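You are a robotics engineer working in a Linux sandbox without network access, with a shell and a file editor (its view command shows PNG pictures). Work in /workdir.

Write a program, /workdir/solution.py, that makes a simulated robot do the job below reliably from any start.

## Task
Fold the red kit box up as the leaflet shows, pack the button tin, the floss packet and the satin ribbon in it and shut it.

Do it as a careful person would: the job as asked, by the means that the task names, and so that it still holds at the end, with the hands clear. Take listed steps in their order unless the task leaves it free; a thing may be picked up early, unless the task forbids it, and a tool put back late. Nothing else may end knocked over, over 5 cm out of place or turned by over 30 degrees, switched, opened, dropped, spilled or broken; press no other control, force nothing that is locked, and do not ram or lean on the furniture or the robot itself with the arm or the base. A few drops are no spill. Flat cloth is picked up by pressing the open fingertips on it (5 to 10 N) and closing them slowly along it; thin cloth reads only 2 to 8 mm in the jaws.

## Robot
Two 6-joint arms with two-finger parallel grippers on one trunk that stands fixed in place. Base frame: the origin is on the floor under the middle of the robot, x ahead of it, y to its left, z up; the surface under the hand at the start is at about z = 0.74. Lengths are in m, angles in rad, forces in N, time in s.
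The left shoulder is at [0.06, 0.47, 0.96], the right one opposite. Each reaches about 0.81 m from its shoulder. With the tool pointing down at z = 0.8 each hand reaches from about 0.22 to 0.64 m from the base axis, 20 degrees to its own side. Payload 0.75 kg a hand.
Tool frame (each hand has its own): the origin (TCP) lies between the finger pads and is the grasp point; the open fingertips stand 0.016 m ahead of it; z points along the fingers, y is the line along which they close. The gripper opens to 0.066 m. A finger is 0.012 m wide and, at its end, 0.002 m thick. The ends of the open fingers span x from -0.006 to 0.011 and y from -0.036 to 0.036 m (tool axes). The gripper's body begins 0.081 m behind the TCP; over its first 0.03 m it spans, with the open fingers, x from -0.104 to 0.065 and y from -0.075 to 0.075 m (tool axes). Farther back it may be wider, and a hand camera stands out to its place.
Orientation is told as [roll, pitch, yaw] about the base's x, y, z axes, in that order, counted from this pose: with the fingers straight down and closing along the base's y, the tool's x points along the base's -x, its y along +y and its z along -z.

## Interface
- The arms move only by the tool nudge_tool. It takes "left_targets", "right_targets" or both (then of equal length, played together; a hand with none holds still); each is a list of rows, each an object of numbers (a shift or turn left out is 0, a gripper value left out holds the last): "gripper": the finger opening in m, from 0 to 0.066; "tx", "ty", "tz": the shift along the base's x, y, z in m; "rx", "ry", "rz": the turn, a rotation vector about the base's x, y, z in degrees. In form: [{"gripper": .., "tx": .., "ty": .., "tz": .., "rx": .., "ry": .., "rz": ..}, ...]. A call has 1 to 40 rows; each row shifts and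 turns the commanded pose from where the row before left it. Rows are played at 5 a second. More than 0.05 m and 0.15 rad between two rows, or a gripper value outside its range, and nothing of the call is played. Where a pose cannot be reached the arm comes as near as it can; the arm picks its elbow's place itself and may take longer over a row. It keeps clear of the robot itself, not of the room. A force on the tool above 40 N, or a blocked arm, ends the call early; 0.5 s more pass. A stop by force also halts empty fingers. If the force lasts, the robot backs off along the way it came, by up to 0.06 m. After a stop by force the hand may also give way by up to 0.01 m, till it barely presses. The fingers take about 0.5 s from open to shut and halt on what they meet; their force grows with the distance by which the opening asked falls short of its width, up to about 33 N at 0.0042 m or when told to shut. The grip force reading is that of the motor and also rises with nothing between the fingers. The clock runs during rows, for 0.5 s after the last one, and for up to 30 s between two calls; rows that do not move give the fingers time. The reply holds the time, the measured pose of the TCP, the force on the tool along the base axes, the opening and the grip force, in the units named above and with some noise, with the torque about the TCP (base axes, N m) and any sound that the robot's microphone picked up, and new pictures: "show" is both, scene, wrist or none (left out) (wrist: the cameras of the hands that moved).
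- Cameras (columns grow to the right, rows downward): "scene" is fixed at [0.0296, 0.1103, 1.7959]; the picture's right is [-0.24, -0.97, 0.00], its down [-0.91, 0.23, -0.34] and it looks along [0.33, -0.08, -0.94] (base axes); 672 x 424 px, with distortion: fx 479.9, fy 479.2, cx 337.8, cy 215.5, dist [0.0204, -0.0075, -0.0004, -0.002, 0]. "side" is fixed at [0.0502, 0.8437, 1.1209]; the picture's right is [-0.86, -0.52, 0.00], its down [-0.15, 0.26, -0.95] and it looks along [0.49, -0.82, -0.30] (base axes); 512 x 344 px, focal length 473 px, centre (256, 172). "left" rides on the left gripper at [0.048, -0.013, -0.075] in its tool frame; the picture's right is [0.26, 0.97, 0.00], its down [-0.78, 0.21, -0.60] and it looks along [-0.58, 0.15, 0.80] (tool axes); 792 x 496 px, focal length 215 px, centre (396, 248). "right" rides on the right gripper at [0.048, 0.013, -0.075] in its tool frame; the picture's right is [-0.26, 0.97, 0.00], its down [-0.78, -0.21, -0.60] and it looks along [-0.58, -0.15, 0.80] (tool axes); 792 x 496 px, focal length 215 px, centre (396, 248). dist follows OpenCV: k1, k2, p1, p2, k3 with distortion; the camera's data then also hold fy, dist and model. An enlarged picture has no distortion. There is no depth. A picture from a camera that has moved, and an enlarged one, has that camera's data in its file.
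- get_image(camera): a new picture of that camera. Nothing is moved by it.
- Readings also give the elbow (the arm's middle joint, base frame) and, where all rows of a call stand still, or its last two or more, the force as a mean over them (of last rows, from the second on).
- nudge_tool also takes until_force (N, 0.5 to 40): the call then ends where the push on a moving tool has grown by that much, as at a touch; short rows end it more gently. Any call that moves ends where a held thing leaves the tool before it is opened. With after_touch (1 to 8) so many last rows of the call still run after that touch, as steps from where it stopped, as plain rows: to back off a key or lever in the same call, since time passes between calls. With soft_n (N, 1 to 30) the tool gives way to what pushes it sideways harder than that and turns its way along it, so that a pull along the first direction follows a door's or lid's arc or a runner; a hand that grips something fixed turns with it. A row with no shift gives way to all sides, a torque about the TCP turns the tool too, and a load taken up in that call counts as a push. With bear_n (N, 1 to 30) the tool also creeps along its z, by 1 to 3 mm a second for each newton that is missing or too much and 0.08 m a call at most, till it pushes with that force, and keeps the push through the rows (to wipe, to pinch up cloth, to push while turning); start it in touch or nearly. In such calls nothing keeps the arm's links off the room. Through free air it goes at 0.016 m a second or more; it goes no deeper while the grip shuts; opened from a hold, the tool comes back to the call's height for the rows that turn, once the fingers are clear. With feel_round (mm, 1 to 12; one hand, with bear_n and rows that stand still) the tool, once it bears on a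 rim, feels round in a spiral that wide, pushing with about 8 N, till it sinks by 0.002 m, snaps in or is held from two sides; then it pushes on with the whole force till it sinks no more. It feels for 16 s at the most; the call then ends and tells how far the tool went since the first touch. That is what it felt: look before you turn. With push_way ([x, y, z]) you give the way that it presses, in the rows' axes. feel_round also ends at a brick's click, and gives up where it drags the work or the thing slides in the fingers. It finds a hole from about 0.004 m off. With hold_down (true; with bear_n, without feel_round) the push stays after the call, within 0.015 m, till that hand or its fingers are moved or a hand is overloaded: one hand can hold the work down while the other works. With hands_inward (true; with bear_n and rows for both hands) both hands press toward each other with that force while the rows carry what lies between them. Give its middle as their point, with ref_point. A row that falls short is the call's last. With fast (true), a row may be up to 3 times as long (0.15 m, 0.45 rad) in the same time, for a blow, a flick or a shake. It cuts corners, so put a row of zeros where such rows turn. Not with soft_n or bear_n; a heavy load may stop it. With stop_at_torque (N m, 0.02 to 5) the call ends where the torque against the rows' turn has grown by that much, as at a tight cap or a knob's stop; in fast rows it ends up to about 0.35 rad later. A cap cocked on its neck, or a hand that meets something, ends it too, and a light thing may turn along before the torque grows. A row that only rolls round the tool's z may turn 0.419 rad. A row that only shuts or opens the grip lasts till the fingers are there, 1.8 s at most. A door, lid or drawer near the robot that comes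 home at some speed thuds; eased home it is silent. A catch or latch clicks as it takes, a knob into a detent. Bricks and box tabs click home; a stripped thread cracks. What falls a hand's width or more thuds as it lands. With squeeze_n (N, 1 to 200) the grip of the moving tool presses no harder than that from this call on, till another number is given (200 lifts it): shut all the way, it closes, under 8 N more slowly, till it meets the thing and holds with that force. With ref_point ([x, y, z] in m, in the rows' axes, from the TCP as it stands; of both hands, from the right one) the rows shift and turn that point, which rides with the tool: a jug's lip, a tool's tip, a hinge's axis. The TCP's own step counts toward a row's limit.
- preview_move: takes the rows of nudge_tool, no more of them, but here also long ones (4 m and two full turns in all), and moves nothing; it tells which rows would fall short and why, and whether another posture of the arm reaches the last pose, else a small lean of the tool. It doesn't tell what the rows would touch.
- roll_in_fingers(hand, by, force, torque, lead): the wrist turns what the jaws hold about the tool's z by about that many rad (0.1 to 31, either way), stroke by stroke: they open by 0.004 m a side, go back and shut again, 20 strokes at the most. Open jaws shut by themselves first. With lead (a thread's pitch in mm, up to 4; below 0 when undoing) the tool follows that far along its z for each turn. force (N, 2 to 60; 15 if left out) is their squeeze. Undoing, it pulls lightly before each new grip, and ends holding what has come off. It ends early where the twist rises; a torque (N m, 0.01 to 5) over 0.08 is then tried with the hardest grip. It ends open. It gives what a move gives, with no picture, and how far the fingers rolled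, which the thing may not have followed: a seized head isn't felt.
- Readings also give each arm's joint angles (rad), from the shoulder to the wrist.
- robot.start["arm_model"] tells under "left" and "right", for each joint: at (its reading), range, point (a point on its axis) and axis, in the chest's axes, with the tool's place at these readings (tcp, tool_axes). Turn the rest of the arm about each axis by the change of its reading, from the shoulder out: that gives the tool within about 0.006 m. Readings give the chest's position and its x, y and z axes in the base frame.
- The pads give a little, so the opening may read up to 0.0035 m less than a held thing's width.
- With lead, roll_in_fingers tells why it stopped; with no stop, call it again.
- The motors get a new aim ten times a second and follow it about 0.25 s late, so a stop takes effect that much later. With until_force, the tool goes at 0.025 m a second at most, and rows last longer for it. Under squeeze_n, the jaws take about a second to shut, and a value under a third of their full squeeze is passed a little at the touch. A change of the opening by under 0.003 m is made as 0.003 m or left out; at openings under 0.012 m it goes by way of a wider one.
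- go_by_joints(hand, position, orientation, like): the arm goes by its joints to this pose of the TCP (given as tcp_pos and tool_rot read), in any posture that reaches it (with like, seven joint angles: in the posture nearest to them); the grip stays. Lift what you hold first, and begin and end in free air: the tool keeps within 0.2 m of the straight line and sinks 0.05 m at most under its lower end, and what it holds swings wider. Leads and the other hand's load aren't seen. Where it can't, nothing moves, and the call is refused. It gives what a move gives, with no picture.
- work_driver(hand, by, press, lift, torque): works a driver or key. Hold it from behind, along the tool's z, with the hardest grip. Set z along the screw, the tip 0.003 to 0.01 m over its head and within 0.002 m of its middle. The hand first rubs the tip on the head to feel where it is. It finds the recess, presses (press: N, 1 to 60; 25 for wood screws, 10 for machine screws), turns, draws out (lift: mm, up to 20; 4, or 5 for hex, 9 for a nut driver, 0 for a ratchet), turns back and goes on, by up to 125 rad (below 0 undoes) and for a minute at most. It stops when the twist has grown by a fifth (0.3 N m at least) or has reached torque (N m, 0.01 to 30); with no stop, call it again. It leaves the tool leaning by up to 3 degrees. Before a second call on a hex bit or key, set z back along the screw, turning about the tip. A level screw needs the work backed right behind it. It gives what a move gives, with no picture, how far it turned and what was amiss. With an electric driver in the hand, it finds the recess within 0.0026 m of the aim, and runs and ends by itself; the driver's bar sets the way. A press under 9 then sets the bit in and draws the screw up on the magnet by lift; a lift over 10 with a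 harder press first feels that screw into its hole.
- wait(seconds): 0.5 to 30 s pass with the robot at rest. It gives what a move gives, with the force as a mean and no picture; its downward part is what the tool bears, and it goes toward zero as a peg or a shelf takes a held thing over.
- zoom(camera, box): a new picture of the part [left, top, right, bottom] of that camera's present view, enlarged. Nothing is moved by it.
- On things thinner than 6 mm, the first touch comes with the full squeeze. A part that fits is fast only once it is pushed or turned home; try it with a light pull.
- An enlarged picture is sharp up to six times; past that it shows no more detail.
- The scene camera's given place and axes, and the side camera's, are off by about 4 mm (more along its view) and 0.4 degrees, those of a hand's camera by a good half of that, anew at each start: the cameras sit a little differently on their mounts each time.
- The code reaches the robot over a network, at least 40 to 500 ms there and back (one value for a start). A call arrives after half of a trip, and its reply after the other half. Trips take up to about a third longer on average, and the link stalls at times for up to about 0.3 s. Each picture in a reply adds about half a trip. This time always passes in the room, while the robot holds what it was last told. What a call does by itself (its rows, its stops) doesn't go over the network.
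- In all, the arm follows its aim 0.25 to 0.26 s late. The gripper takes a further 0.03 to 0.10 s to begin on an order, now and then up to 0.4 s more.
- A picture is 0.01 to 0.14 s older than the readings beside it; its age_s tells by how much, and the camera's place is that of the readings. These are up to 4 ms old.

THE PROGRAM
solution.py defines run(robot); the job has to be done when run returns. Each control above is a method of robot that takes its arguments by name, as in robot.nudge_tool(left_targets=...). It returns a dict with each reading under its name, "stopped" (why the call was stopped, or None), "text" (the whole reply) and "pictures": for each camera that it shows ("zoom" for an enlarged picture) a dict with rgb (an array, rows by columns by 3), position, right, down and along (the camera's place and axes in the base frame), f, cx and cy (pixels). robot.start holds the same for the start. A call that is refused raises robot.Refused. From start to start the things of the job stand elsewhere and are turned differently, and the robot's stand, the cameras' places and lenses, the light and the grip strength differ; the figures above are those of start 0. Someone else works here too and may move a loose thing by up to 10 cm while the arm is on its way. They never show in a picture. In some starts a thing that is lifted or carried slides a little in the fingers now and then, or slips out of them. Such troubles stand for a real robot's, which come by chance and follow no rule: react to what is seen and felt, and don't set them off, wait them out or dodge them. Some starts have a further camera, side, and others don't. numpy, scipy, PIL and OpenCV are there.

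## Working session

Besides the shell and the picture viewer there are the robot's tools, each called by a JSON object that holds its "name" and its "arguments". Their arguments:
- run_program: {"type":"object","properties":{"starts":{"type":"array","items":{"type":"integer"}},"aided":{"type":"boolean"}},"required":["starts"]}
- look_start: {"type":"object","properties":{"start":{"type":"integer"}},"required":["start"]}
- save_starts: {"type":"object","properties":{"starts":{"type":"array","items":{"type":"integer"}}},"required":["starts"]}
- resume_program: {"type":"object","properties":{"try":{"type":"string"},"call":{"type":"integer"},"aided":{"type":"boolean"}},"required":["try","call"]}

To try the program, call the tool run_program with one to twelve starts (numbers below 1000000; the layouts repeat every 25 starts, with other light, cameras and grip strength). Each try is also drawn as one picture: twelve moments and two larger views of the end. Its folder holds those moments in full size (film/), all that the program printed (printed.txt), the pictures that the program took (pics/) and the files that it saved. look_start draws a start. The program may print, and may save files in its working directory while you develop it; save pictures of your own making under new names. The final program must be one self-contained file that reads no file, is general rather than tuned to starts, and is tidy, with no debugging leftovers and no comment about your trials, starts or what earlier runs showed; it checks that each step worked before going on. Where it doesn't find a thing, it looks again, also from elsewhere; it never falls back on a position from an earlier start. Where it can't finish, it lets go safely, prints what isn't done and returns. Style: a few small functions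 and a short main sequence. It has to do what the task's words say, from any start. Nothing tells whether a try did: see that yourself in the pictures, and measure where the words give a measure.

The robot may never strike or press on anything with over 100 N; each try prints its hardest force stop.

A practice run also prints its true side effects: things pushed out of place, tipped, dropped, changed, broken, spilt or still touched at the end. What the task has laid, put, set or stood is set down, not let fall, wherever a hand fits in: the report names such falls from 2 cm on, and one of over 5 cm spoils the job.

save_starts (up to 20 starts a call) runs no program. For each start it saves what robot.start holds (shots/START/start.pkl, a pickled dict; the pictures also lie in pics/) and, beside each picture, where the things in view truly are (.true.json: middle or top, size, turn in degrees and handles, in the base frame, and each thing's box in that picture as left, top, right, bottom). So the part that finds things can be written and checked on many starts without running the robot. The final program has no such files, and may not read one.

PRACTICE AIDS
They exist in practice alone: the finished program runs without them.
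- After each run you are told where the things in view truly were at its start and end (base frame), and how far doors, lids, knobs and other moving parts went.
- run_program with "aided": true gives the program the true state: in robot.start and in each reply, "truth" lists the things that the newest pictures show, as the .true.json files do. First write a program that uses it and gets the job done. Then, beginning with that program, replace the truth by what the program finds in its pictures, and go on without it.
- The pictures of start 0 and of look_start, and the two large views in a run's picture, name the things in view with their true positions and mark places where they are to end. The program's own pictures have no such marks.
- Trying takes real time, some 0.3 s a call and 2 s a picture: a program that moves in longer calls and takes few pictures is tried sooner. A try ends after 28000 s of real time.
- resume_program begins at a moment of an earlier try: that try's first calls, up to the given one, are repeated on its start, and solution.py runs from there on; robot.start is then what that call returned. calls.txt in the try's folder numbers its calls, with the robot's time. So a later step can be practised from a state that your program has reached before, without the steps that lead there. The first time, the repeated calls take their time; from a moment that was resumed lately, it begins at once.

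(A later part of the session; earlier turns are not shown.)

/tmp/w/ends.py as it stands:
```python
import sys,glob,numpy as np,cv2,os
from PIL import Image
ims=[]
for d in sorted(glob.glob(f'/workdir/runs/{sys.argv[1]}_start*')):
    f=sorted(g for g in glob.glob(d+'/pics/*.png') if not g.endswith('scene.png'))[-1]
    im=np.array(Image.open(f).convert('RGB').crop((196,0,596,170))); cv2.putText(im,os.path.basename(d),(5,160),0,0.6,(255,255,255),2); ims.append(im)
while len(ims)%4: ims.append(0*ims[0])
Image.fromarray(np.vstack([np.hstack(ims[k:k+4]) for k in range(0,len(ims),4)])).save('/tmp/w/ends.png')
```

View /tmp/w/sheet.png

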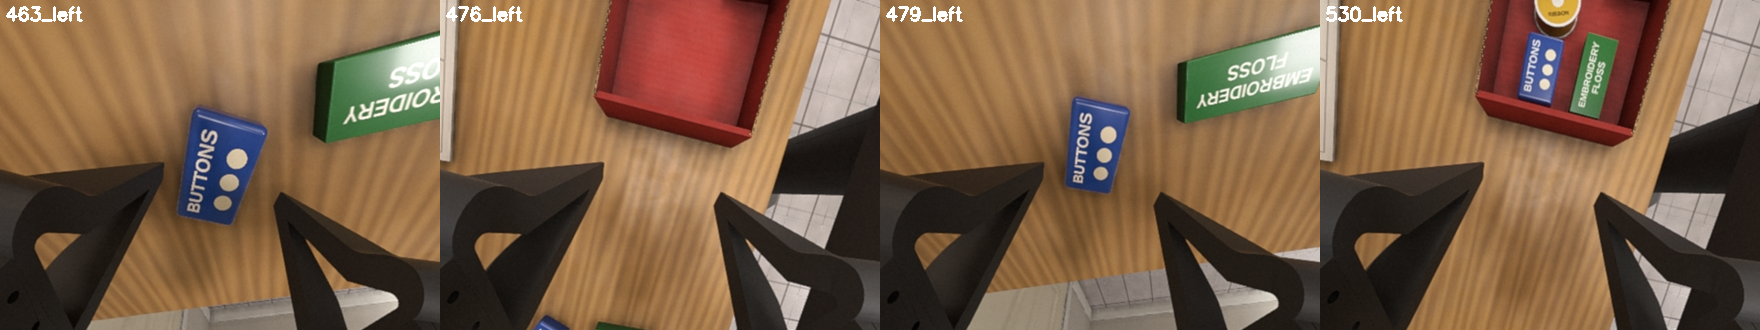

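{"name": "run_program", "arguments": {"starts": [258,259,260,261,262,263,264,265,266,267,268,269]}}

```text
start 258: the program ran to its end; ended at 1359 s after 484 calls; force stops 0; side effects: none; picture: runs/110_start258/film.png
truly, at the start (base frame, m): red kit box middle [0.357, 0.119, 0.741], turned -40.0 degrees; button tin middle [0.32, 0.353, 0.749], turned 16.0 degrees; red kit box inside top [0.358, 0.12, 0.742], turned -40.0 degrees; floss packet middle [0.385, 0.513, 0.749], turned -75.0 degrees; satin ribbon middle [0.573, -0.221, 0.749], turned 169.0 degrees; red kit box wall top middle [0.268, 0.013, 0.741], turned to -0.0 degrees (shut 90.0, open 0.0); red kit box front wall middle [0.286, 0.034, 0.741], turned to -0.0 degrees (shut 90.0, open 0.0); red kit box inner wall middle [0.25, -0.009, 0.741], turned to -0.0 degrees (shut 90.0, open 0.0); red kit box right front ear middle [0.367, -0.035, 0.741], turned to -0.0 degrees (shut 90.0, open 0.0); red kit box left front ear middle [0.204, 0.102, 0.741], turned to -0.0 degrees (shut 90.0, open 0.0); red kit box left lid wing middle [0.425, 0.352, 0.741], turned to 0.0 degrees (shut 90.0, open 0.0); red kit box right side middle [0.439, 0.05, 0.741], turned to -0.0 degrees (shut 90.0, open 0.0); red kit box left side middle [0.275, 0.188, 0.741], turned to -0.0 degrees (shut 90.0, open 0.0); red kit box left back ear middle [0.346, 0.272, 0.741], turned to 0.0 degrees (shut 90.0, open 0.0); red kit box lid flap middle [0.563, 0.364, 0.741], turned to 0.0 degrees (shut 90.0, open 0.0); red kit box lid middle [0.497, 0.286, 0.741], turned to 0.0 degrees (shut 90.0, open 0.0)
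truly, at the end (base frame, m): red kit box middle [0.4, -0.003, 0.741], turned -2.0 degrees; button tin middle [0.429, 0.024, 0.751], turned -92.0 degrees; red kit box inside top [0.4, -0.002, 0.742], turned -2.0 degrees; floss packet middle [0.37, 0.016, 0.751], turned -92.0 degrees; satin ribbon middle [0.419, -0.046, 0.751], turned -101.0 degrees; corner post middle [0.32, -0.75, 0.793], turned -90.0 degrees; corner post middle [0.32, -0.81, 0.793], turned -90.0 degrees; door panel middle [0.436, -0.775, 0.793], turned -90.0 degrees; corner post middle [0.32, -0.87, 0.793], turned -90.0 degrees; red kit box wall top middle [0.396, -0.085, 0.793], turned to 94.7 degrees (shut 90.0, open 0.0); red kit box left front ear middle [0.344, -0.083, 0.767], turned to 89.6 degrees (shut 90.0, open 0.0)
truly, parts that move: red kit box wall top turns from 90 (shut) to 0 (open) degrees: -0 at the start, -0 to 112.1 on the way, 94.7 at the end; red kit box front wall turns from 90 (shut) to 0 (open) degrees: -0 at the start, -0 to 90.5 on the way, 89.5 at the end; red kit box inner wall turns from 90 (shut) to 0 (open) degrees: -0 at the start, -0.1 to 98.6 on the way, 84.5 at the end; red kit box right front ear turns from 90 (shut) to 0 (open) degrees: -0 at the start, -5.7 to 131.3 on the way, 89.6 at the end; red kit box left front ear turns from 90 (shut) to 0 (open) degrees: -0 at the start, -21.7 to 133.2 on the way, 89.6 at the end; red kit box left lid wing turns from 90 (shut) to 0 (open) degrees: 0 at the start, 0 to 156.8 on the way, 93.2 at the end; red kit box right side turns from 90 (shut) to 0 (open) degrees: -0 at the start, -0 to 140.4 on the way, 89.6 at the end; red kit box left side turns from 90 (shut) to 0 (open) degrees: -0 at the start, -0 to 146.8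 on the way, 89.6 at the end
The box is folded, packed and shut.

start 259: the program ran to its end; ended at 1272 s after 465 calls; force stops 0; side effects: none; picture: runs/110_start259/film.png
truly, at the start (base frame, m): red kit box middle [0.436, -0.056, 0.741], turned 11.0 degrees; button tin middle [0.652, 0.386, 0.749], turned 138.0 degrees; red kit box inside top [0.435, -0.055, 0.742], turned 11.0 degrees; floss packet middle [0.439, 0.378, 0.749], turned 170.0 degrees; satin ribbon middle [0.473, -0.321, 0.749], turned -15.0 degrees; red kit box left side middle [0.33, -0.075, 0.741], turned to 0.0 degrees (shut 90.0, open 0.0); red kit box left front ear middle [0.351, -0.185, 0.741], turned to -0.0 degrees (shut 90.0, open 0.0); red kit box front wall middle [0.456, -0.165, 0.741], turned to -0.0 degrees (shut 90.0, open 0.0); red kit box left back ear middle [0.31, 0.033, 0.741], turned to 0.0 degrees (shut 90.0, open 0.0); red kit box wall top middle [0.461, -0.193, 0.741], turned to -0.0 degrees (shut 90.0, open 0.0); red kit box inner wall middle [0.466, -0.22, 0.741], turned to -0.0 degrees (shut 90.0, open 0.0); red kit box back wall middle [0.415, 0.053, 0.741], turned to -0.0 degrees (shut 90.0, open 0.0); red kit box lid flap middle [0.377, 0.259, 0.741], turned to 0.0 degrees (shut 90.0, open 0.0); red kit box lid middle [0.396, 0.158, 0.741], turned to 0.0 degrees (shut 90.0, open 0.0); red kit box left lid wing middle [0.298, 0.144, 0.741], turned to 0.0 degrees (shut 90.0, open 0.0); red kit box right side middle [0.541, -0.036, 0.741], turned to -0.0 degrees (shut 90.0, open 0.0)
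truly, at the end (base frame, m): red kit box middle [0.406, -0.008, 0.741], turned -1.0 degrees; button tin middle [0.44, 0.012, 0.751], turned 89.0 degrees; red kit box inside top [0.406, -0.007, 0.742], turned -1.0 degrees; floss packet middle [0.377, 0.014, 0.751], turned -91.0 degrees; satin ribbon middle [0.427, -0.047, 0.751], turned 74.0 degrees; red kit box wall top middle [0.404, -0.091, 0.793], turned to 91.4 degrees (shut 90.0, open 0.0); red kit box left front ear middle [0.352, -0.09, 0.767], turned to 89.6 degrees (shut 90.0, open 0.0)
truly, parts that move: red kit box left side turns from 90 (shut) to 0 (open) degrees: 0 at the start, 0 to 148 on the way, 89.4 at the end; red kit box left front ear turns from 90 (shut) to 0 (open) degrees: -0 at the start, -25.1 to 132.1 on the way, 89.6 at the end; red kit box front wall turns from 90 (shut) to 0 (open) degrees: -0 at the start, -0 to 90.5 on the way, 89.5 at the end; red kit box left back ear turns from 90 (shut) to 0 (open) degrees: 0 at the start, -25 to 163 on the way, 94.8 at the end; red kit box wall top turns from 90 (shut) to 0 (open) degrees: -0 at the start, -0.1 to 92.7 on the way, 91.4 at the end; red kit box inner wall turns from 90 (shut) to 0 (open) degrees: -0 at the start, -0.1 to 126.3 on the way, 87.8 at the end; red kit box back wall turns from 90 (shut) to 0 (open) degrees: -0 at the start, -0.5 to 90.6 on the way, 88.8 at the end; red kit box lid flap turns from 90 (shut) to 0 (open) degrees: 0 at the start, -14.3 to 116.6 on the way, 87.8 at the end
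The box is folded, packed and shut.

start 260: the program ran to its end; ended at 1441 s after 480 calls; force stops 0; side effects: none; picture: runs/110_start260/film.png
truly, at the start (base frame, m): red kit box middle [0.483, 0.045, 0.741], turned -174.0 degrees; button tin middle [0.686, 0.218, 0.749], turned -99.0 degrees; red kit box inside top [0.483, 0.044, 0.742], turned -174.0 degrees; floss packet middle [0.6, 0.321, 0.749], turned -133.0 degrees; satin ribbon middle [0.487, -0.374, 0.749], turned -15.0 degrees; red kit box right back ear middle [0.389, -0.076, 0.741], turned to 0.0 degrees (shut 90.0, open 0.0); red kit box right lid wing middle [0.41, -0.186, 0.741], turned to 0.0 degrees (shut 90.0, open 0.0); red kit box right side middle [0.376, 0.033, 0.741], turned to -0.0 degrees (shut 90.0, open 0.0); red kit box back wall middle [0.495, -0.065, 0.741], turned to -0.0 degrees (shut 90.0, open 0.0); red kit box right front ear middle [0.364, 0.144, 0.741], turned to -0.0 degrees (shut 90.0, open 0.0); red kit box lid middle [0.507, -0.171, 0.741], turned to 0.0 degrees (shut 90.0, open 0.0); red kit box inner wall middle [0.464, 0.211, 0.741], turned to -0.0 degrees (shut 90.0, open 0.0); red kit box wall top middle [0.467, 0.184, 0.741], turned to -0.0 degrees (shut 90.0, open 0.0); red kit box front wall middle [0.47, 0.155, 0.741], turned to -0.0 degrees (shut 90.0, open 0.0); red kit box lid flap middle [0.519, -0.273, 0.741], turned to 0.0 degrees (shut 90.0, open 0.0); red kit box left lid wing middle [0.605, -0.164, 0.741], turned to 0.0 degrees (shut 90.0, open 0.0)
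truly, at the end (base frame, m): red kit box middle [0.407, 0.003, 0.741], turned -180.0 degrees; button tin middle [0.434, 0.035, 0.751], turned -89.0 degrees; red kit box inside top [0.407, 0.001, 0.742], turned -180.0 degrees; floss packet middle [0.376, 0.021, 0.751], turned -90.0 degrees; satin ribbon middle [0.428, -0.042, 0.751], turned 75.0 degrees
truly, parts that move: red kit box right back ear turns from 90 (shut) to 0 (open) degrees: 0 at the start, -21.2 to 167.9 on the way, 94.5 at the end; red kit box right lid wing turns from 90 (shut) to 0 (open) degrees: 0 at the start, 0 to 158.7 on the way, 94.5 at the end; red kit box right side turns from 90 (shut) to 0 (open) degrees: -0 at the start, -0 to 146.7 on the way, 89.6 at the end; red kit box back wall turns from 90 (shut) to 0 (open) degrees: -0 at the start, -0.8 to 90.6 on the way, 88.2 at the end; red kit box right front ear turns from 90 (shut) to 0 (open) degrees: -0 at the start, -21.3 to 133 on the way, 89.6 at the end; red kit box lid turns from 90 (shut) to 0 (open) degrees: 0 at the start, -1.4 to 93.2 on the way, 93.2 at the end; red kit box inner wall turns from 90 (shut) to 0 (open) degrees: -0 at the start, -0.1 to 100.2 on the way, 84.3 at the end; red kit box wall top turns from 90 (shut) to 0 (open) degrees: -0 at the start, -0 to 111.2 on the way, 94.9 at the end
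The box is folded, packed and shut.

start 261: the program ran to its end; ended at 1275 s after 477 calls; force stops 0; side effects: none; picture: runs/110_start261/film.png
truly, at the start (base frame, m): red kit box middle [0.436, 0.205, 0.741], turned 169.0 degrees; button tin middle [0.302, 0.509, 0.749], turned -132.0 degrees; red kit box inside top [0.435, 0.204, 0.742], turned 169.0 degrees; floss packet middle [0.311, 0.43, 0.749], turned 3.0 degrees; satin ribbon middle [0.435, -0.315, 0.749], turned -163.0 degrees; red kit box right lid wing middle [0.296, 0.007, 0.741], turned to 0.0 degrees (shut 90.0, open 0.0); red kit box right back ear middle [0.309, 0.118, 0.741], turned to 0.0 degrees (shut 90.0, open 0.0); red kit box lid middle [0.393, -0.008, 0.741], turned to 0.0 degrees (shut 90.0, open 0.0); red kit box lid flap middle [0.372, -0.109, 0.741], turned to 0.0 degrees (shut 90.0, open 0.0); red kit box back wall middle [0.414, 0.096, 0.741], turned to -0.0 degrees (shut 90.0, open 0.0); red kit box left lid wing middle [0.488, -0.032, 0.741], turned to 0.0 degrees (shut 90.0, open 0.0); red kit box right side middle [0.331, 0.226, 0.741], turned to -0.0 degrees (shut 90.0, open 0.0); red kit box right front ear middle [0.353, 0.335, 0.741], turned to -0.0 degrees (shut 90.0, open 0.0); red kit box left back ear middle [0.519, 0.076, 0.741], turned to 0.0 degrees (shut 90.0, open 0.0); red kit box inner wall middle [0.469, 0.369, 0.741], turned to -0.0 degrees (shut 90.0, open 0.0); red kit box wall top middle [0.463, 0.341, 0.741], turned to -0.0 degrees (shut 90.0, open 0.0)
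truly, at the end (base frame, m): red kit box middle [0.405, 0.005, 0.741], turned -178.0 degrees; button tin middle [0.432, 0.032, 0.751], turned -88.0 degrees; red kit box inside top [0.405, 0.004, 0.742], turned -178.0 degrees; floss packet middle [0.375, 0.019, 0.751], turned 92.0 degrees; satin ribbon middle [0.427, -0.041, 0.751], turned 109.0 degrees; corner post middle [0.32, -0.75, 0.793], turned -90.0 degrees; corner post middle [0.32, -0.81, 0.793], turned -90.0 degrees; door panel middle [0.436, -0.775, 0.793], turned -90.0 degrees; corner post middle [0.32, -0.87, 0.793], turned -90.0 degrees; window panel middle [0.544, -0.775, 0.793], turned -90.0 degrees
truly, parts that move: red kit box right lid wing turns from 90 (shut) to 0 (open) degrees: 0 at the start, 0 to 157.6 on the way, 93.6 at the end; red kit box right back ear turns from 90 (shut) to 0 (open) degrees: 0 at the start, -27.7 to 166.6 on the way, 98 at the end; red kit box lid turns from 90 (shut) to 0 (open) degrees: 0 at the start, -1.4 to 92.6 on the way, 92.6 at the end; red kit box lid flap turns from 90 (shut) to 0 (open) degrees: 0 at the start, -14.7 to 126.3 on the way, 87.4 at the end; red kit box back wall turns from 90 (shut) to 0 (open) degrees: -0 at the start, -0.8 to 90.6 on the way, 88.5 at the end; red kit box left lid wing turns from 90 (shut) to 0 (open) degrees: 0 at the start, 0 to 150.3 on the way, 89 at the end; red kit box right side turns from 90 (shut) to 0 (open) degrees: -0 at the start, -0 to 149.5 on the way, 89.7 at the end; red kit box right front ear turns from 90 (shut) to 0 (open) degrees: -0 at the start, -27.7 to 131.2 on the way, 89.6 at the end
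The box is folded, packed and shut.

start 262: the program ran to its end; ended at 1251 s after 453 calls; force stops 0; side effects: none; picture: runs/110_start262/film.png
truly, at the start (base frame, m): red kit box middle [0.461, 0.124, 0.741], turned 153.0 degrees; button tin middle [0.398, 0.37, 0.749], turned -70.0 degrees; red kit box inside top [0.461, 0.123, 0.742], turned 153.0 degrees; floss packet middle [0.619, 0.379, 0.749], turned 32.0 degrees; satin ribbon middle [0.612, -0.4, 0.749], turned 134.0 degrees; red kit box lid middle [0.363, -0.07, 0.741], turned to 0.0 degrees (shut 90.0, open 0.0); red kit box right lid wing middle [0.274, -0.029, 0.741], turned to 0.0 degrees (shut 90.0, open 0.0); red kit box back wall middle [0.412, 0.025, 0.741], turned to -0.0 degrees (shut 90.0, open 0.0); red kit box lid flap middle [0.317, -0.162, 0.741], turned to 0.0 degrees (shut 90.0, open 0.0); red kit box left lid wing middle [0.449, -0.118, 0.741], turned to 0.0 degrees (shut 90.0, open 0.0); red kit box right back ear middle [0.317, 0.074, 0.741], turned to 0.0 degrees (shut 90.0, open 0.0); red kit box left back ear middle [0.507, -0.022, 0.741], turned to 0.0 degrees (shut 90.0, open 0.0); red kit box right side middle [0.366, 0.172, 0.741], turned to -0.0 degrees (shut 90.0, open 0.0); red kit box right front ear middle [0.416, 0.272, 0.741], turned to -0.0 degrees (shut 90.0, open 0.0); red kit box front wall middle [0.511, 0.223, 0.741], turned to -0.0 degrees (shut 90.0, open 0.0); red kit box wall top middle [0.524, 0.248, 0.741], turned to -0.0 degrees (shut 90.0, open 0.0)
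truly, at the end (base frame, m): red kit box middle [0.406, 0.006, 0.741], turned 180.0 degrees; button tin middle [0.432, 0.036, 0.751], turned -90.0 degrees; red kit box inside top [0.406, 0.004, 0.742], turned 180.0 degrees; floss packet middle [0.376, 0.027, 0.751], turned 90.0 degrees; satin ribbon middle [0.429, -0.04, 0.751], turned 132.0 degrees; corner post middle [0.37, -0.85, 0.793], turned -90.0 degrees; red kit box right front ear middle [0.355, 0.088, 0.767], turned to 89.6 degrees (shut 90.0, open 0.0); red kit box wall top middle [0.407, 0.088, 0.793], turned to 95.7 degrees (shut 90.0, open 0.0)
truly, parts that move: red kit box lid turns from 90 (shut) to 0 (open) degrees: 0 at the start, -1.6 to 93.4 on the way, 93.4 at the end; red kit box right lid wing turns from 90 (shut) to 0 (open) degrees: 0 at the start, 0 to 158.1 on the way, 94 at the end; red kit box back wall turns from 90 (shut) to 0 (open) degrees: -0 at the start, -2 to 90.6 on the way, 88.6 at the end; red kit box lid flap turns from 90 (shut) to 0 (open) degrees: 0 at the start, -15.4 to 118.6 on the way, 86.6 at the end; red kit box left lid wing turns from 90 (shut) to 0 (open) degrees: 0 at the start, 0 to 152.1 on the way, 90.1 at the end; red kit box right back ear turns from 90 (shut) to 0 (open) degrees: 0 at the start, -25 to 162.8 on the way, 96.4 at the end; red kit box left back ear turns from 90 (shut) to 0 (open) degrees: 0 at the start, -6.9 to 166.8 on the way, 98.1 at the end; red kit box right side turns from 90 (shut) to 0 (open) degrees: -0 at the start, -0 to 148 on the way, 89.7 at the end
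The box is folded, packed and shut.

start 263: the program ran to its end; ended at 1180 s after 458 calls; force stops 0; side effects: none; picture: runs/110_start263/film.png
truly, at the start (base frame, m): red kit box middle [0.419, 0.085, 0.741], turned 150.0 degrees; button tin middle [0.398, 0.322, 0.749], turned 107.0 degrees; red kit box inside top [0.418, 0.084, 0.742], turned 150.0 degrees; floss packet middle [0.551, 0.312, 0.749], turned -172.0 degrees; satin ribbon middle [0.589, -0.263, 0.749], turned 164.0 degrees; red kit box back wall middle [0.363, -0.01, 0.741], turned to -0.0 degrees (shut 90.0, open 0.0); red kit box lid middle [0.309, -0.103, 0.741], turned to -0.0 degrees (shut 90.0, open 0.0); red kit box left lid wing middle [0.392, -0.155, 0.741], turned to 0.0 degrees (shut 90.0, open 0.0); red kit box left back ear middle [0.455, -0.063, 0.741], turned to 0.0 degrees (shut 90.0, open 0.0); red kit box right lid wing middle [0.222, -0.056, 0.741], turned to 0.0 degrees (shut 90.0, open 0.0); red kit box right back ear middle [0.271, 0.044, 0.741], turned to 0.0 degrees (shut 90.0, open 0.0); red kit box lid flap middle [0.257, -0.192, 0.741], turned to 0.0 degrees (shut 90.0, open 0.0); red kit box left side middle [0.511, 0.031, 0.741], turned to -0.0 degrees (shut 90.0, open 0.0); red kit box right side middle [0.326, 0.139, 0.741], turned to -0.0 degrees (shut 90.0, open 0.0); red kit box right front ear middle [0.383, 0.235, 0.741], turned to -0.0 degrees (shut 90.0, open 0.0); red kit box front wall middle [0.474, 0.181, 0.741], turned to -0.0 degrees (shut 90.0, open 0.0)
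truly, at the end (base frame, m): red kit box middle [0.399, 0.002, 0.741], turned -179.0 degrees; button tin middle [0.424, 0.034, 0.751], turned 91.0 degrees; red kit box inside top [0.399, 0.001, 0.742], turned -179.0 degrees; floss packet middle [0.369, 0.024, 0.751], turned -89.0 degrees; satin ribbon middle [0.42, -0.032, 0.751], turned -134.0 degrees; corner post middle [0.37, -0.85, 0.793], turned -90.0 degrees; red kit box wall top middle [0.397, 0.085, 0.793], turned to 89.5 degrees (shut 90.0, open 0.0); red kit box right front ear middle [0.345, 0.083, 0.767], turned to 89.6 degrees (shut 90.0, open 0.0)
truly, parts that move: red kit box back wall turns from 90 (shut) to 0 (open) degrees: -0 at the start, -0.7 to 90.6 on the way, 88.4 at the end; red kit box lid turns from 90 (shut) to 0 (open) degrees: -0 at the start, -1.6 to 91.3 on the way, 91.3 at the end; red kit box left lid wing turns from 90 (shut) to 0 (open) degrees: 0 at the start, 0 to 154.4 on the way, 91.5 at the end; red kit box left back ear turns from 90 (shut) to 0 (open) degrees: 0 at the start, -8.5 to 164.4 on the way, 96 at the end; red kit box right lid wing turns from 90 (shut) to 0 (open) degrees: 0 at the start, 0 to 157.9 on the way, 93.7 at the end; red kit box right back ear turns from 90 (shut) to 0 (open) degrees: 0 at the start, -27.7 to 165.4 on the way, 97.1 at the end; red kit box lid flap turns from 90 (shut) to 0 (open) degrees: 0 at the start, -14.8 to 125.1 on the way, 88.6 at the end; red kit box left side turns from 90 (shut) to 0 (open) degrees: -0 at the start, -0 to 141.9 on the way, 89.2 at the end
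The box is folded, packed and shut.

start 264: the program ran to its end; ended at 1206 s after 448 calls; force stops 0; side effects: none; picture: runs/110_start264/film.png
truly, at the start (base frame, m): red kit box middle [0.433, 0.017, 0.741], turned 172.0 degrees; button tin middle [0.565, 0.427, 0.749], turned -8.0 degrees; red kit box inside top [0.432, 0.016, 0.742], turned 172.0 degrees; floss packet middle [0.479, 0.328, 0.749], turned -71.0 degrees; satin ribbon middle [0.589, -0.296, 0.749], turned 14.0 degrees; red kit box right back ear middle [0.312, -0.078, 0.741], turned to 0.0 degrees (shut 90.0, open 0.0); red kit box back wall middle [0.418, -0.093, 0.741], turned to -0.0 degrees (shut 90.0, open 0.0); red kit box right lid wing middle [0.306, -0.189, 0.741], turned to 0.0 degrees (shut 90.0, open 0.0); red kit box lid middle [0.404, -0.199, 0.741], turned to 0.0 degrees (shut 90.0, open 0.0); red kit box right side middle [0.326, 0.031, 0.741], turned to -0.0 degrees (shut 90.0, open 0.0); red kit box left back ear middle [0.524, -0.106, 0.741], turned to 0.0 degrees (shut 90.0, open 0.0); red kit box left lid wing middle [0.5, -0.215, 0.741], turned to 0.0 degrees (shut 90.0, open 0.0); red kit box lid flap middle [0.39, -0.301, 0.741], turned to 0.0 degrees (shut 90.0, open 0.0); red kit box left side middle [0.539, 0.003, 0.741], turned to -0.0 degrees (shut 90.0, open 0.0); red kit box inner wall middle [0.455, 0.183, 0.741], turned to -0.0 degrees (shut 90.0, open 0.0); red kit box right front ear middle [0.341, 0.142, 0.741], turned to -0.0 degrees (shut 90.0, open 0.0)
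truly, at the end (base frame, m): red kit box middle [0.402, 0.002, 0.741], turned -179.0 degrees; button tin middle [0.431, 0.031, 0.751], turned -90.0 degrees; red kit box inside top [0.402, 0.001, 0.742], turned -179.0 degrees; floss packet middle [0.371, 0.025, 0.751], turned -89.0 degrees; satin ribbon middle [0.424, -0.037, 0.751], turned -75.0 degrees; corner post middle [0.42, -0.8, 0.793], turned -90.0 degrees; red kit box wall top middle [0.401, 0.084, 0.793], turned to 95.3 degrees (shut 90.0, open 0.0); red kit box right front ear middle [0.349, 0.083, 0.767], turned to 89.6 degrees (shut 90.0, open 0.0)
truly, parts that move: red kit box right back ear turns from 90 (shut) to 0 (open) degrees: 0 at the start, -23.7 to 163.7 on the way, 96.8 at the end; red kit box back wall turns from 90 (shut) to 0 (open) degrees: -0 at the start, -0.5 to 90.6 on the way, 88.4 at the end; red kit box right lid wing turns from 90 (shut) to 0 (open) degrees: 0 at the start, 0 to 157.4 on the way, 93.5 at the end; red kit box lid turns from 90 (shut) to 0 (open) degrees: 0 at the start, -1.6 to 93.1 on the way, 93.1 at the end; red kit box right side turns from 90 (shut) to 0 (open) degrees: -0 at the start, -0 to 147.5 on the way, 90 at the end; red kit box left back ear turns from 90 (shut) to 0 (open) degrees: 0 at the start, -7.1 to 164.5 on the way, 96.5 at the end; red kit box left lid wing turns from 90 (shut) to 0 (open) degrees: 0 at the start, 0 to 151.1 on the way, 89.5 at the end; red kit box lid flap turns from 90 (shut) to 0 (open) degrees: 0 at the start, -14.5 to 124.7 on the way, 86.9 at the end
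The box is folded, packed and shut.

start 265: the program ran to its end; ended at 1495 s after 510 calls; force stops 0; side effects: none; picture: runs/110_start265/film.png
truly, at the start (base frame, m): red kit box middle [0.41, 0.099, 0.741], turned -172.0 degrees; button tin middle [0.605, 0.384, 0.749], turned 83.0 degrees; red kit box inside top [0.41, 0.098, 0.742], turned -172.0 degrees; floss packet middle [0.398, 0.372, 0.749], turned -11.0 degrees; satin ribbon middle [0.328, -0.308, 0.749], turned 33.0 degrees; red kit box inner wall middle [0.386, 0.264, 0.741], turned to -0.0 degrees (shut 90.0, open 0.0); red kit box wall top middle [0.39, 0.237, 0.741], turned to -0.0 degrees (shut 90.0, open 0.0); red kit box right back ear middle [0.32, -0.025, 0.741], turned to 0.0 degrees (shut 90.0, open 0.0); red kit box front wall middle [0.394, 0.208, 0.741], turned to -0.0 degrees (shut 90.0, open 0.0); red kit box left front ear middle [0.5, 0.225, 0.741], turned to -0.0 degrees (shut 90.0, open 0.0); red kit box right side middle [0.304, 0.083, 0.741], turned to -0.0 degrees (shut 90.0, open 0.0); red kit box right lid wing middle [0.345, -0.134, 0.741], turned to 0.0 degrees (shut 90.0, open 0.0); red kit box back wall middle [0.426, -0.011, 0.741], turned to -0.0 degrees (shut 90.0, open 0.0); red kit box right front ear middle [0.289, 0.194, 0.741], turned to -0.0 degrees (shut 90.0, open 0.0); red kit box lid middle [0.442, -0.117, 0.741], turned to 0.0 degrees (shut 90.0, open 0.0); red kit box left side middle [0.516, 0.114, 0.741], turned to -0.0 degrees (shut 90.0, open 0.0)
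truly, at the end (base frame, m): red kit box middle [0.399, 0.01, 0.741], turned -178.0 degrees; button tin middle [0.423, 0.042, 0.751], turned 92.0 degrees; red kit box inside top [0.399, 0.009, 0.742], turned -178.0 degrees; floss packet middle [0.364, 0.032, 0.751], turned -88.0 degrees; satin ribbon middle [0.422, -0.032, 0.751], turned -56.0 degrees; corner post middle [0.37, -0.85, 0.793], turned -90.0 degrees; red kit box wall top middle [0.396, 0.093, 0.793], turned to 95.0 degrees (shut 90.0, open 0.0); red kit box right front ear middle [0.345, 0.091, 0.767], turned to 89.6 degrees (shut 90.0, open 0.0)
truly, parts that move: red kit box inner wall turns from 90 (shut) to 0 (open) degrees: -0 at the start, -0.1 to 93.6 on the way, 84.4 at the end; red kit box wall top turns from 90 (shut) to 0 (open) degrees: -0 at the start, -0 to 114.5 on the way, 95 at the end; red kit box right back ear turns from 90 (shut) to 0 (open) degrees: 0 at the start, -22.4 to 164.5 on the way, 96.7 at the end; red kit box front wall turns from 90 (shut) to 0 (open) degrees: -0 at the start, -0 to 90.5 on the way, 89.5 at the end; red kit box left front ear turns from 90 (shut) to 0 (open) degrees: -0 at the start, -7.9 to 132.7 on the way, 89.6 at the end; red kit box right side turns from 90 (shut) to 0 (open) degrees: -0 at the start, -0 to 147.1 on the way, 90.2 at the end; red kit box right lid wing turns from 90 (shut) to 0 (open) degrees: 0 at the start, 0 to 157.9 on the way, 93.9 at the end; red kit box back wall turns from 90 (shut) to 0 (open) degrees: -0 at the start, -0.5 to 90.6 on the way, 88.4 at the end
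The box is folded, packed and shut.

start 266: the program ran to its end; ended at 1397 s after 518 calls; force stops 0; side effects: none; picture: runs/110_start266/film.png
truly, at the start (base frame, m): red kit box middle [0.371, 0.048, 0.741], turned 153.0 degrees; button tin middle [0.407, 0.315, 0.749], turned -29.0 degrees; red kit box inside top [0.37, 0.047, 0.742], turned 153.0 degrees; floss packet middle [0.259, 0.29, 0.749], turned -83.0 degrees; satin ribbon middle [0.542, -0.339, 0.749], turned -10.0 degrees; red kit box inner wall middle [0.445, 0.198, 0.741], turned to -0.0 degrees (shut 90.0, open 0.0); red kit box wall top middle [0.433, 0.173, 0.741], turned to -0.0 degrees (shut 90.0, open 0.0); red kit box front wall middle [0.42, 0.147, 0.741], turned to -0.0 degrees (shut 90.0, open 0.0); red kit box right front ear middle [0.325, 0.196, 0.741], turned to -0.0 degrees (shut 90.0, open 0.0); red kit box back wall middle [0.321, -0.051, 0.741], turned to -0.0 degrees (shut 90.0, open 0.0); red kit box lid middle [0.273, -0.146, 0.741], turned to 0.0 degrees (shut 90.0, open 0.0); red kit box left front ear middle [0.516, 0.1, 0.741], turned to -0.0 degrees (shut 90.0, open 0.0); red kit box right back ear middle [0.226, -0.002, 0.741], turned to 0.0 degrees (shut 90.0, open 0.0); red kit box right lid wing middle [0.184, -0.106, 0.741], turned to 0.0 degrees (shut 90.0, open 0.0); red kit box left lid wing middle [0.359, -0.194, 0.741], turned to 0.0 degrees (shut 90.0, open 0.0); red kit box left back ear middle [0.417, -0.098, 0.741], turned to 0.0 degrees (shut 90.0, open 0.0)
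truly, at the end (base frame, m): red kit box middle [0.402, 0.009, 0.741], turned -179.0 degrees; button tin middle [0.43, 0.038, 0.751], turned -89.0 degrees; red kit box inside top [0.402, 0.007, 0.742], turned -179.0 degrees; floss packet middle [0.373, 0.028, 0.751], turned 91.0 degrees; satin ribbon middle [0.423, -0.036, 0.751], turned -159.0 degrees; red kit box wall top middle [0.4, 0.091, 0.793], turned to 93.7 degrees (shut 90.0, open 0.0); red kit box right front ear middle [0.348, 0.09, 0.767], turned to 89.6 degrees (shut 90.0, open 0.0)
truly, parts that move: red kit box inner wall turns from 90 (shut) to 0 (open) degrees: -0 at the start, -0.1 to 97.3 on the way, 85.5 at the end; red kit box wall top turns from 90 (shut) to 0 (open) degrees: -0 at the start, -0 to 114.9 on the way, 93.7 at the end; red kit box front wall turns from 90 (shut) to 0 (open) degrees: -0 at the start, -0 to 90.5 on the way, 89.5 at the end; red kit box right front ear turns from 90 (shut) to 0 (open) degrees: -0 at the start, -27.7 to 133.2 on the way, 89.6 at the end; red kit box back wall turns from 90 (shut) to 0 (open) degrees: -0 at the start, -0.6 to 90.6 on the way, 88.5 at the end; red kit box lid turns from 90 (shut) to 0 (open) degrees: 0 at the start, -1.5 to 92.7 on the way, 92.7 at the end; red kit box left front ear turns from 90 (shut) to 0 (open) degrees: -0 at the start, -9.1 to 131.5 on the way, 89.6 at the end; red kit box right back ear turns from 90 (shut) to 0 (open) degrees: 0 at the start, -27.7 to 165.3 on the way, 97.2 at the end
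The box is folded, packed and shut.

start 267: the program ran to its end; ended at 1375 s after 535 calls; force stops 0; side effects: none; picture: runs/110_start267/film.png
truly, at the start (base frame, m): red kit box middle [0.482, 0.033, 0.741], turned 172.0 degrees; button tin middle [0.321, 0.326, 0.749], turned 33.0 degrees; red kit box inside top [0.482, 0.032, 0.742], turned 172.0 degrees; floss packet middle [0.513, 0.321, 0.749], turned -11.0 degrees; satin ribbon middle [0.508, -0.368, 0.749], turned -139.0 degrees; red kit box right front ear middle [0.393, 0.159, 0.741], turned to -0.0 degrees (shut 90.0, open 0.0); red kit box right back ear middle [0.361, -0.06, 0.741], turned to 0.0 degrees (shut 90.0, open 0.0); red kit box right lid wing middle [0.353, -0.172, 0.741], turned to 0.0 degrees (shut 90.0, open 0.0); red kit box inner wall middle [0.507, 0.198, 0.741], turned to -0.0 degrees (shut 90.0, open 0.0); red kit box wall top middle [0.503, 0.171, 0.741], turned to -0.0 degrees (shut 90.0, open 0.0); red kit box front wall middle [0.499, 0.143, 0.741], turned to -0.0 degrees (shut 90.0, open 0.0); red kit box lid middle [0.451, -0.182, 0.741], turned to 0.0 degrees (shut 90.0, open 0.0); red kit box back wall middle [0.466, -0.077, 0.741], turned to -0.0 degrees (shut 90.0, open 0.0); red kit box right side middle [0.376, 0.049, 0.741], turned to -0.0 degrees (shut 90.0, open 0.0); red kit box lid flap middle [0.436, -0.284, 0.741], turned to 0.0 degrees (shut 90.0, open 0.0); red kit box left lid wing middle [0.547, -0.2, 0.741], turned to 0.0 degrees (shut 90.0, open 0.0)
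truly, at the end (base frame, m): red kit box middle [0.392, -0.001, 0.741], turned -179.0 degrees; button tin middle [0.419, 0.026, 0.751], turned 91.0 degrees; red kit box inside top [0.392, -0.002, 0.742], turned -179.0 degrees; floss packet middle [0.361, 0.02, 0.751], turned -90.0 degrees; satin ribbon middle [0.415, -0.044, 0.751], turned -49.0 degrees; corner post middle [0.37, -0.85, 0.793], turned -90.0 degrees; red kit box wall top middle [0.391, 0.081, 0.793], turned to 90.0 degrees (shut 90.0, open 0.0); red kit box right back ear middle [0.339, -0.081, 0.767], turned to 96.9 degrees (shut 90.0, open 0.0); red kit box right front ear middle [0.339, 0.081, 0.767], turned to 89.6 degrees (shut 90.0, open 0.0)
truly, parts that move: red kit box right front ear turns from 90 (shut) to 0 (open) degrees: -0 at the start, -27.7 to 132.5 on the way, 89.6 at the end; red kit box right back ear turns from 90 (shut) to 0 (open) degrees: 0 at the start, -27.7 to 164.9 on the way, 96.9 at the end; red kit box right lid wing turns from 90 (shut) to 0 (open) degrees: 0 at the start, 0 to 160.7 on the way, 95.5 at the end; red kit box inner wall turns from 90 (shut) to 0 (open) degrees: -0 at the start, -0.1 to 126.6 on the way, 89.2 at the end; red kit box wall top turns from 90 (shut) to 0 (open) degrees: -0 at the start, -0.1 to 91.6 on the way, 90 at the end; red kit box front wall turns from 90 (shut) to 0 (open) degrees: -0 at the start, -0 to 90.5 on the way, 89.5 at the end; red kit box lid turns from 90 (shut) to 0 (open) degrees: 0 at the start, -1.5 to 91.7 on the way, 91.7 at the end; red kit box back wall turns from 90 (shut) to 0 (open) degrees: -0 at the start, -1.2 to 90.6 on the way, 88.4 at the end
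Trouble: the box isn't where it should be
The box is folded, packed and shut.

start 268: the program ran to its end; ended at 1360 s after 480 calls; force stops 0; side effects: none; picture: runs/110_start268/film.png
truly, at the start (base frame, m): red kit box middle [0.444, 0.177, 0.741], turned 165.0 degrees; button tin middle [0.318, 0.378, 0.749], turned -138.0 degrees; red kit box inside top [0.443, 0.175, 0.742], turned 165.0 degrees; floss packet middle [0.58, 0.488, 0.749], turned -18.0 degrees; satin ribbon middle [0.601, -0.208, 0.749], turned 63.0 degrees; red kit box right lid wing middle [0.293, -0.013, 0.741], turned to 0.0 degrees (shut 90.0, open 0.0); red kit box right back ear middle [0.313, 0.097, 0.741], turned to 0.0 degrees (shut 90.0, open 0.0); red kit box lid middle [0.389, -0.034, 0.741], turned to 0.0 degrees (shut 90.0, open 0.0); red kit box back wall middle [0.416, 0.07, 0.741], turned to -0.0 degrees (shut 90.0, open 0.0); red kit box lid flap middle [0.362, -0.133, 0.741], turned to 0.0 degrees (shut 90.0, open 0.0); red kit box right side middle [0.34, 0.204, 0.741], turned to -0.0 degrees (shut 90.0, open 0.0); red kit box right front ear middle [0.369, 0.312, 0.741], turned to -0.0 degrees (shut 90.0, open 0.0); red kit box left lid wing middle [0.482, -0.062, 0.741], turned to 0.0 degrees (shut 90.0, open 0.0); red kit box left back ear middle [0.519, 0.043, 0.741], turned to 0.0 degrees (shut 90.0, open 0.0); red kit box front wall middle [0.472, 0.284, 0.741], turned to -0.0 degrees (shut 90.0, open 0.0); red kit box wall top middle [0.479, 0.311, 0.741], turned to -0.0 degrees (shut 90.0, open 0.0)
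truly, at the end (base frame, m): red kit box middle [0.397, 0.004, 0.741], turned -179.0 degrees; button tin middle [0.423, 0.033, 0.751], turned -88.0 degrees; red kit box inside top [0.397, 0.003, 0.742], turned -179.0 degrees; floss packet middle [0.366, 0.025, 0.751], turned -91.0 degrees; satin ribbon middle [0.418, -0.037, 0.751], turned 87.0 degrees; corner post middle [0.37, -0.85, 0.793], turned -90.0 degrees; red kit box wall top middle [0.396, 0.087, 0.793], turned to 95.7 degrees (shut 90.0, open 0.0); red kit box right front ear middle [0.344, 0.086, 0.767], turned to 89.6 degrees (shut 90.0, open 0.0)
truly, parts that move: red kit box right lid wing turns from 90 (shut) to 0 (open) degrees: 0 at the start, 0 to 158.8 on the way, 94.5 at the end; red kit box right back ear turns from 90 (shut) to 0 (open) degrees: 0 at the start, -27.7 to 165 on the way, 93.1 at the end; red kit box lid turns from 90 (shut) to 0 (open) degrees: 0 at the start, -1.4 to 93.7 on the way, 93.7 at the end; red kit box back wall turns from 90 (shut) to 0 (open) degrees: -0 at the start, -0.6 to 90.6 on the way, 88.1 at the end; red kit box lid flap turns from 90 (shut) to 0 (open) degrees: 0 at the start, -15.5 to 115.7 on the way, 86.2 at the end; red kit box right side turns from 90 (shut) to 0 (open) degrees: -0 at the start, -0 to 149.8 on the way, 89.7 at the end; red kit box right front ear turns from 90 (shut) to 0 (open) degrees: -0 at the start, -27.7 to 133.2 on the way, 89.6 at the end; red kit box left lid wing turns from 90 (shut) to 0 (open) degrees: 0 at the start, 0 to 151.5 on the way, 89.8 at the end
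The box is folded, packed and shut.

start 269: the program ran to its end; ended at 1237 s after 465 calls; force stops 0; side effects: none; picture: runs/110_start269/film.png
truly, at the start (base frame, m): red kit box middle [0.396, 0.103, 0.741], turned -168.0 degrees; button tin middle [0.442, 0.468, 0.749], turned 171.0 degrees; red kit box inside top [0.397, 0.102, 0.742], turned -168.0 degrees; floss packet middle [0.669, 0.304, 0.749], turned -154.0 degrees; satin ribbon middle [0.461, -0.435, 0.749], turned -45.0 degrees; red kit box wall top middle [0.368, 0.239, 0.741], turned to -0.0 degrees (shut 90.0, open 0.0); red kit box inner wall middle [0.362, 0.266, 0.741], turned to -0.0 degrees (shut 90.0, open 0.0); red kit box front wall middle [0.374, 0.211, 0.741], turned to -0.0 degrees (shut 90.0, open 0.0); red kit box left front ear middle [0.478, 0.234, 0.741], turned to -0.0 degrees (shut 90.0, open 0.0); red kit box right front ear middle [0.269, 0.19, 0.741], turned to -0.0 degrees (shut 90.0, open 0.0); red kit box left side middle [0.501, 0.125, 0.741], turned to -0.0 degrees (shut 90.0, open 0.0); red kit box right side middle [0.292, 0.081, 0.741], turned to -0.0 degrees (shut 90.0, open 0.0); red kit box right back ear middle [0.315, -0.027, 0.741], turned to 0.0 degrees (shut 90.0, open 0.0); red kit box right lid wing middle [0.346, -0.134, 0.741], turned to 0.0 degrees (shut 90.0, open 0.0); red kit box back wall middle [0.419, -0.005, 0.741], turned to -0.0 degrees (shut 90.0, open 0.0); red kit box lid middle [0.441, -0.11, 0.741], turned to 0.0 degrees (shut 90.0, open 0.0)
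truly, at the end (base frame, m): red kit box middle [0.398, 0.011, 0.741], turned -178.0 degrees; button tin middle [0.428, 0.043, 0.751], turned 92.0 degrees; red kit box inside top [0.398, 0.01, 0.742], turned -178.0 degrees; floss packet middle [0.369, 0.035, 0.751], turned -88.0 degrees; satin ribbon middle [0.42, -0.032, 0.751], turned -133.0 degrees; corner post middle [0.37, -0.85, 0.793], turned -90.0 degrees; red kit box wall top middle [0.395, 0.094, 0.793], turned to 95.4 degrees (shut 90.0, open 0.0); red kit box right front ear middle [0.343, 0.092, 0.767], turned to 89.6 degrees (shut 90.0, open 0.0)
truly, parts that move: red kit box wall top turns from 90 (shut) to 0 (open) degrees: -0 at the start, -0 to 118 on the way, 95.4 at the end; red kit box inner wall turns from 90 (shut) to 0 (open) degrees: -0 at the start, -0.1 to 95.9 on the way, 83.8 at the end; red kit box front wall turns from 90 (shut) to 0 (open) degrees: -0 at the start, -0 to 90.5 on the way, 89.5 at the end; red kit box left front ear turns from 90 (shut) to 0 (open) degrees: -0 at the start, -5.7 to 132.6 on the way, 89.6 at the end; red kit box right front ear turns from 90 (shut) to 0 (open) degrees: -0 at the start, -22.7 to 133.2 on the way, 89.6 at the end; red kit box left side turns from 90 (shut) to 0 (open) degrees: -0 at the start, -0 to 140.4 on the way, 89.7 at the end; red kit box right side turns from 90 (shut) to 0 (open) degrees: -0 at the start, -0 to 147.2 on the way, 89.7 at the end; red kit box right back ear turns from 90 (shut) to 0 (open) degrees: 0 at the start, -22.6 to 165.6 on the way, 96.4 at the end
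The box is folded, packed and shut.
```

```bash
cd /workdir; python3 /tmp/w/ends.py 110; cmp solution.py runs/110_start269/solution.py && cmp solution.py dev/solution_108_clean.py && echo "solution.py is the tried one"
```

```text
solution.py is the tried one
```

View /tmp/w/ends.png

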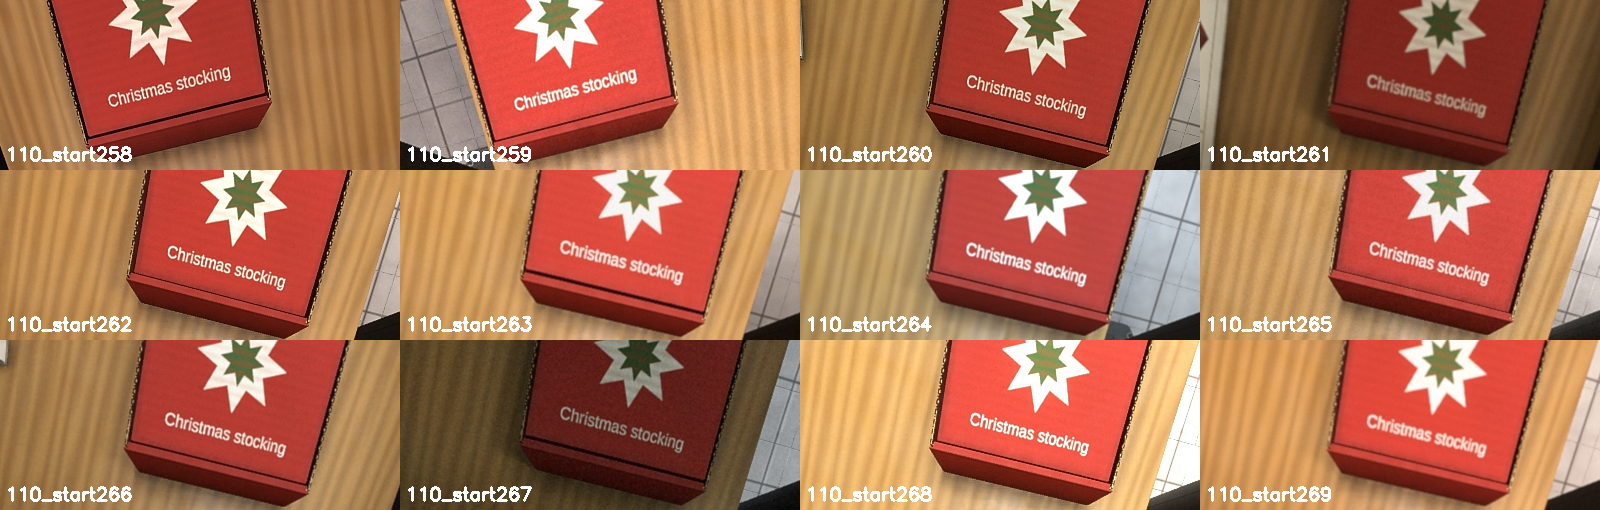

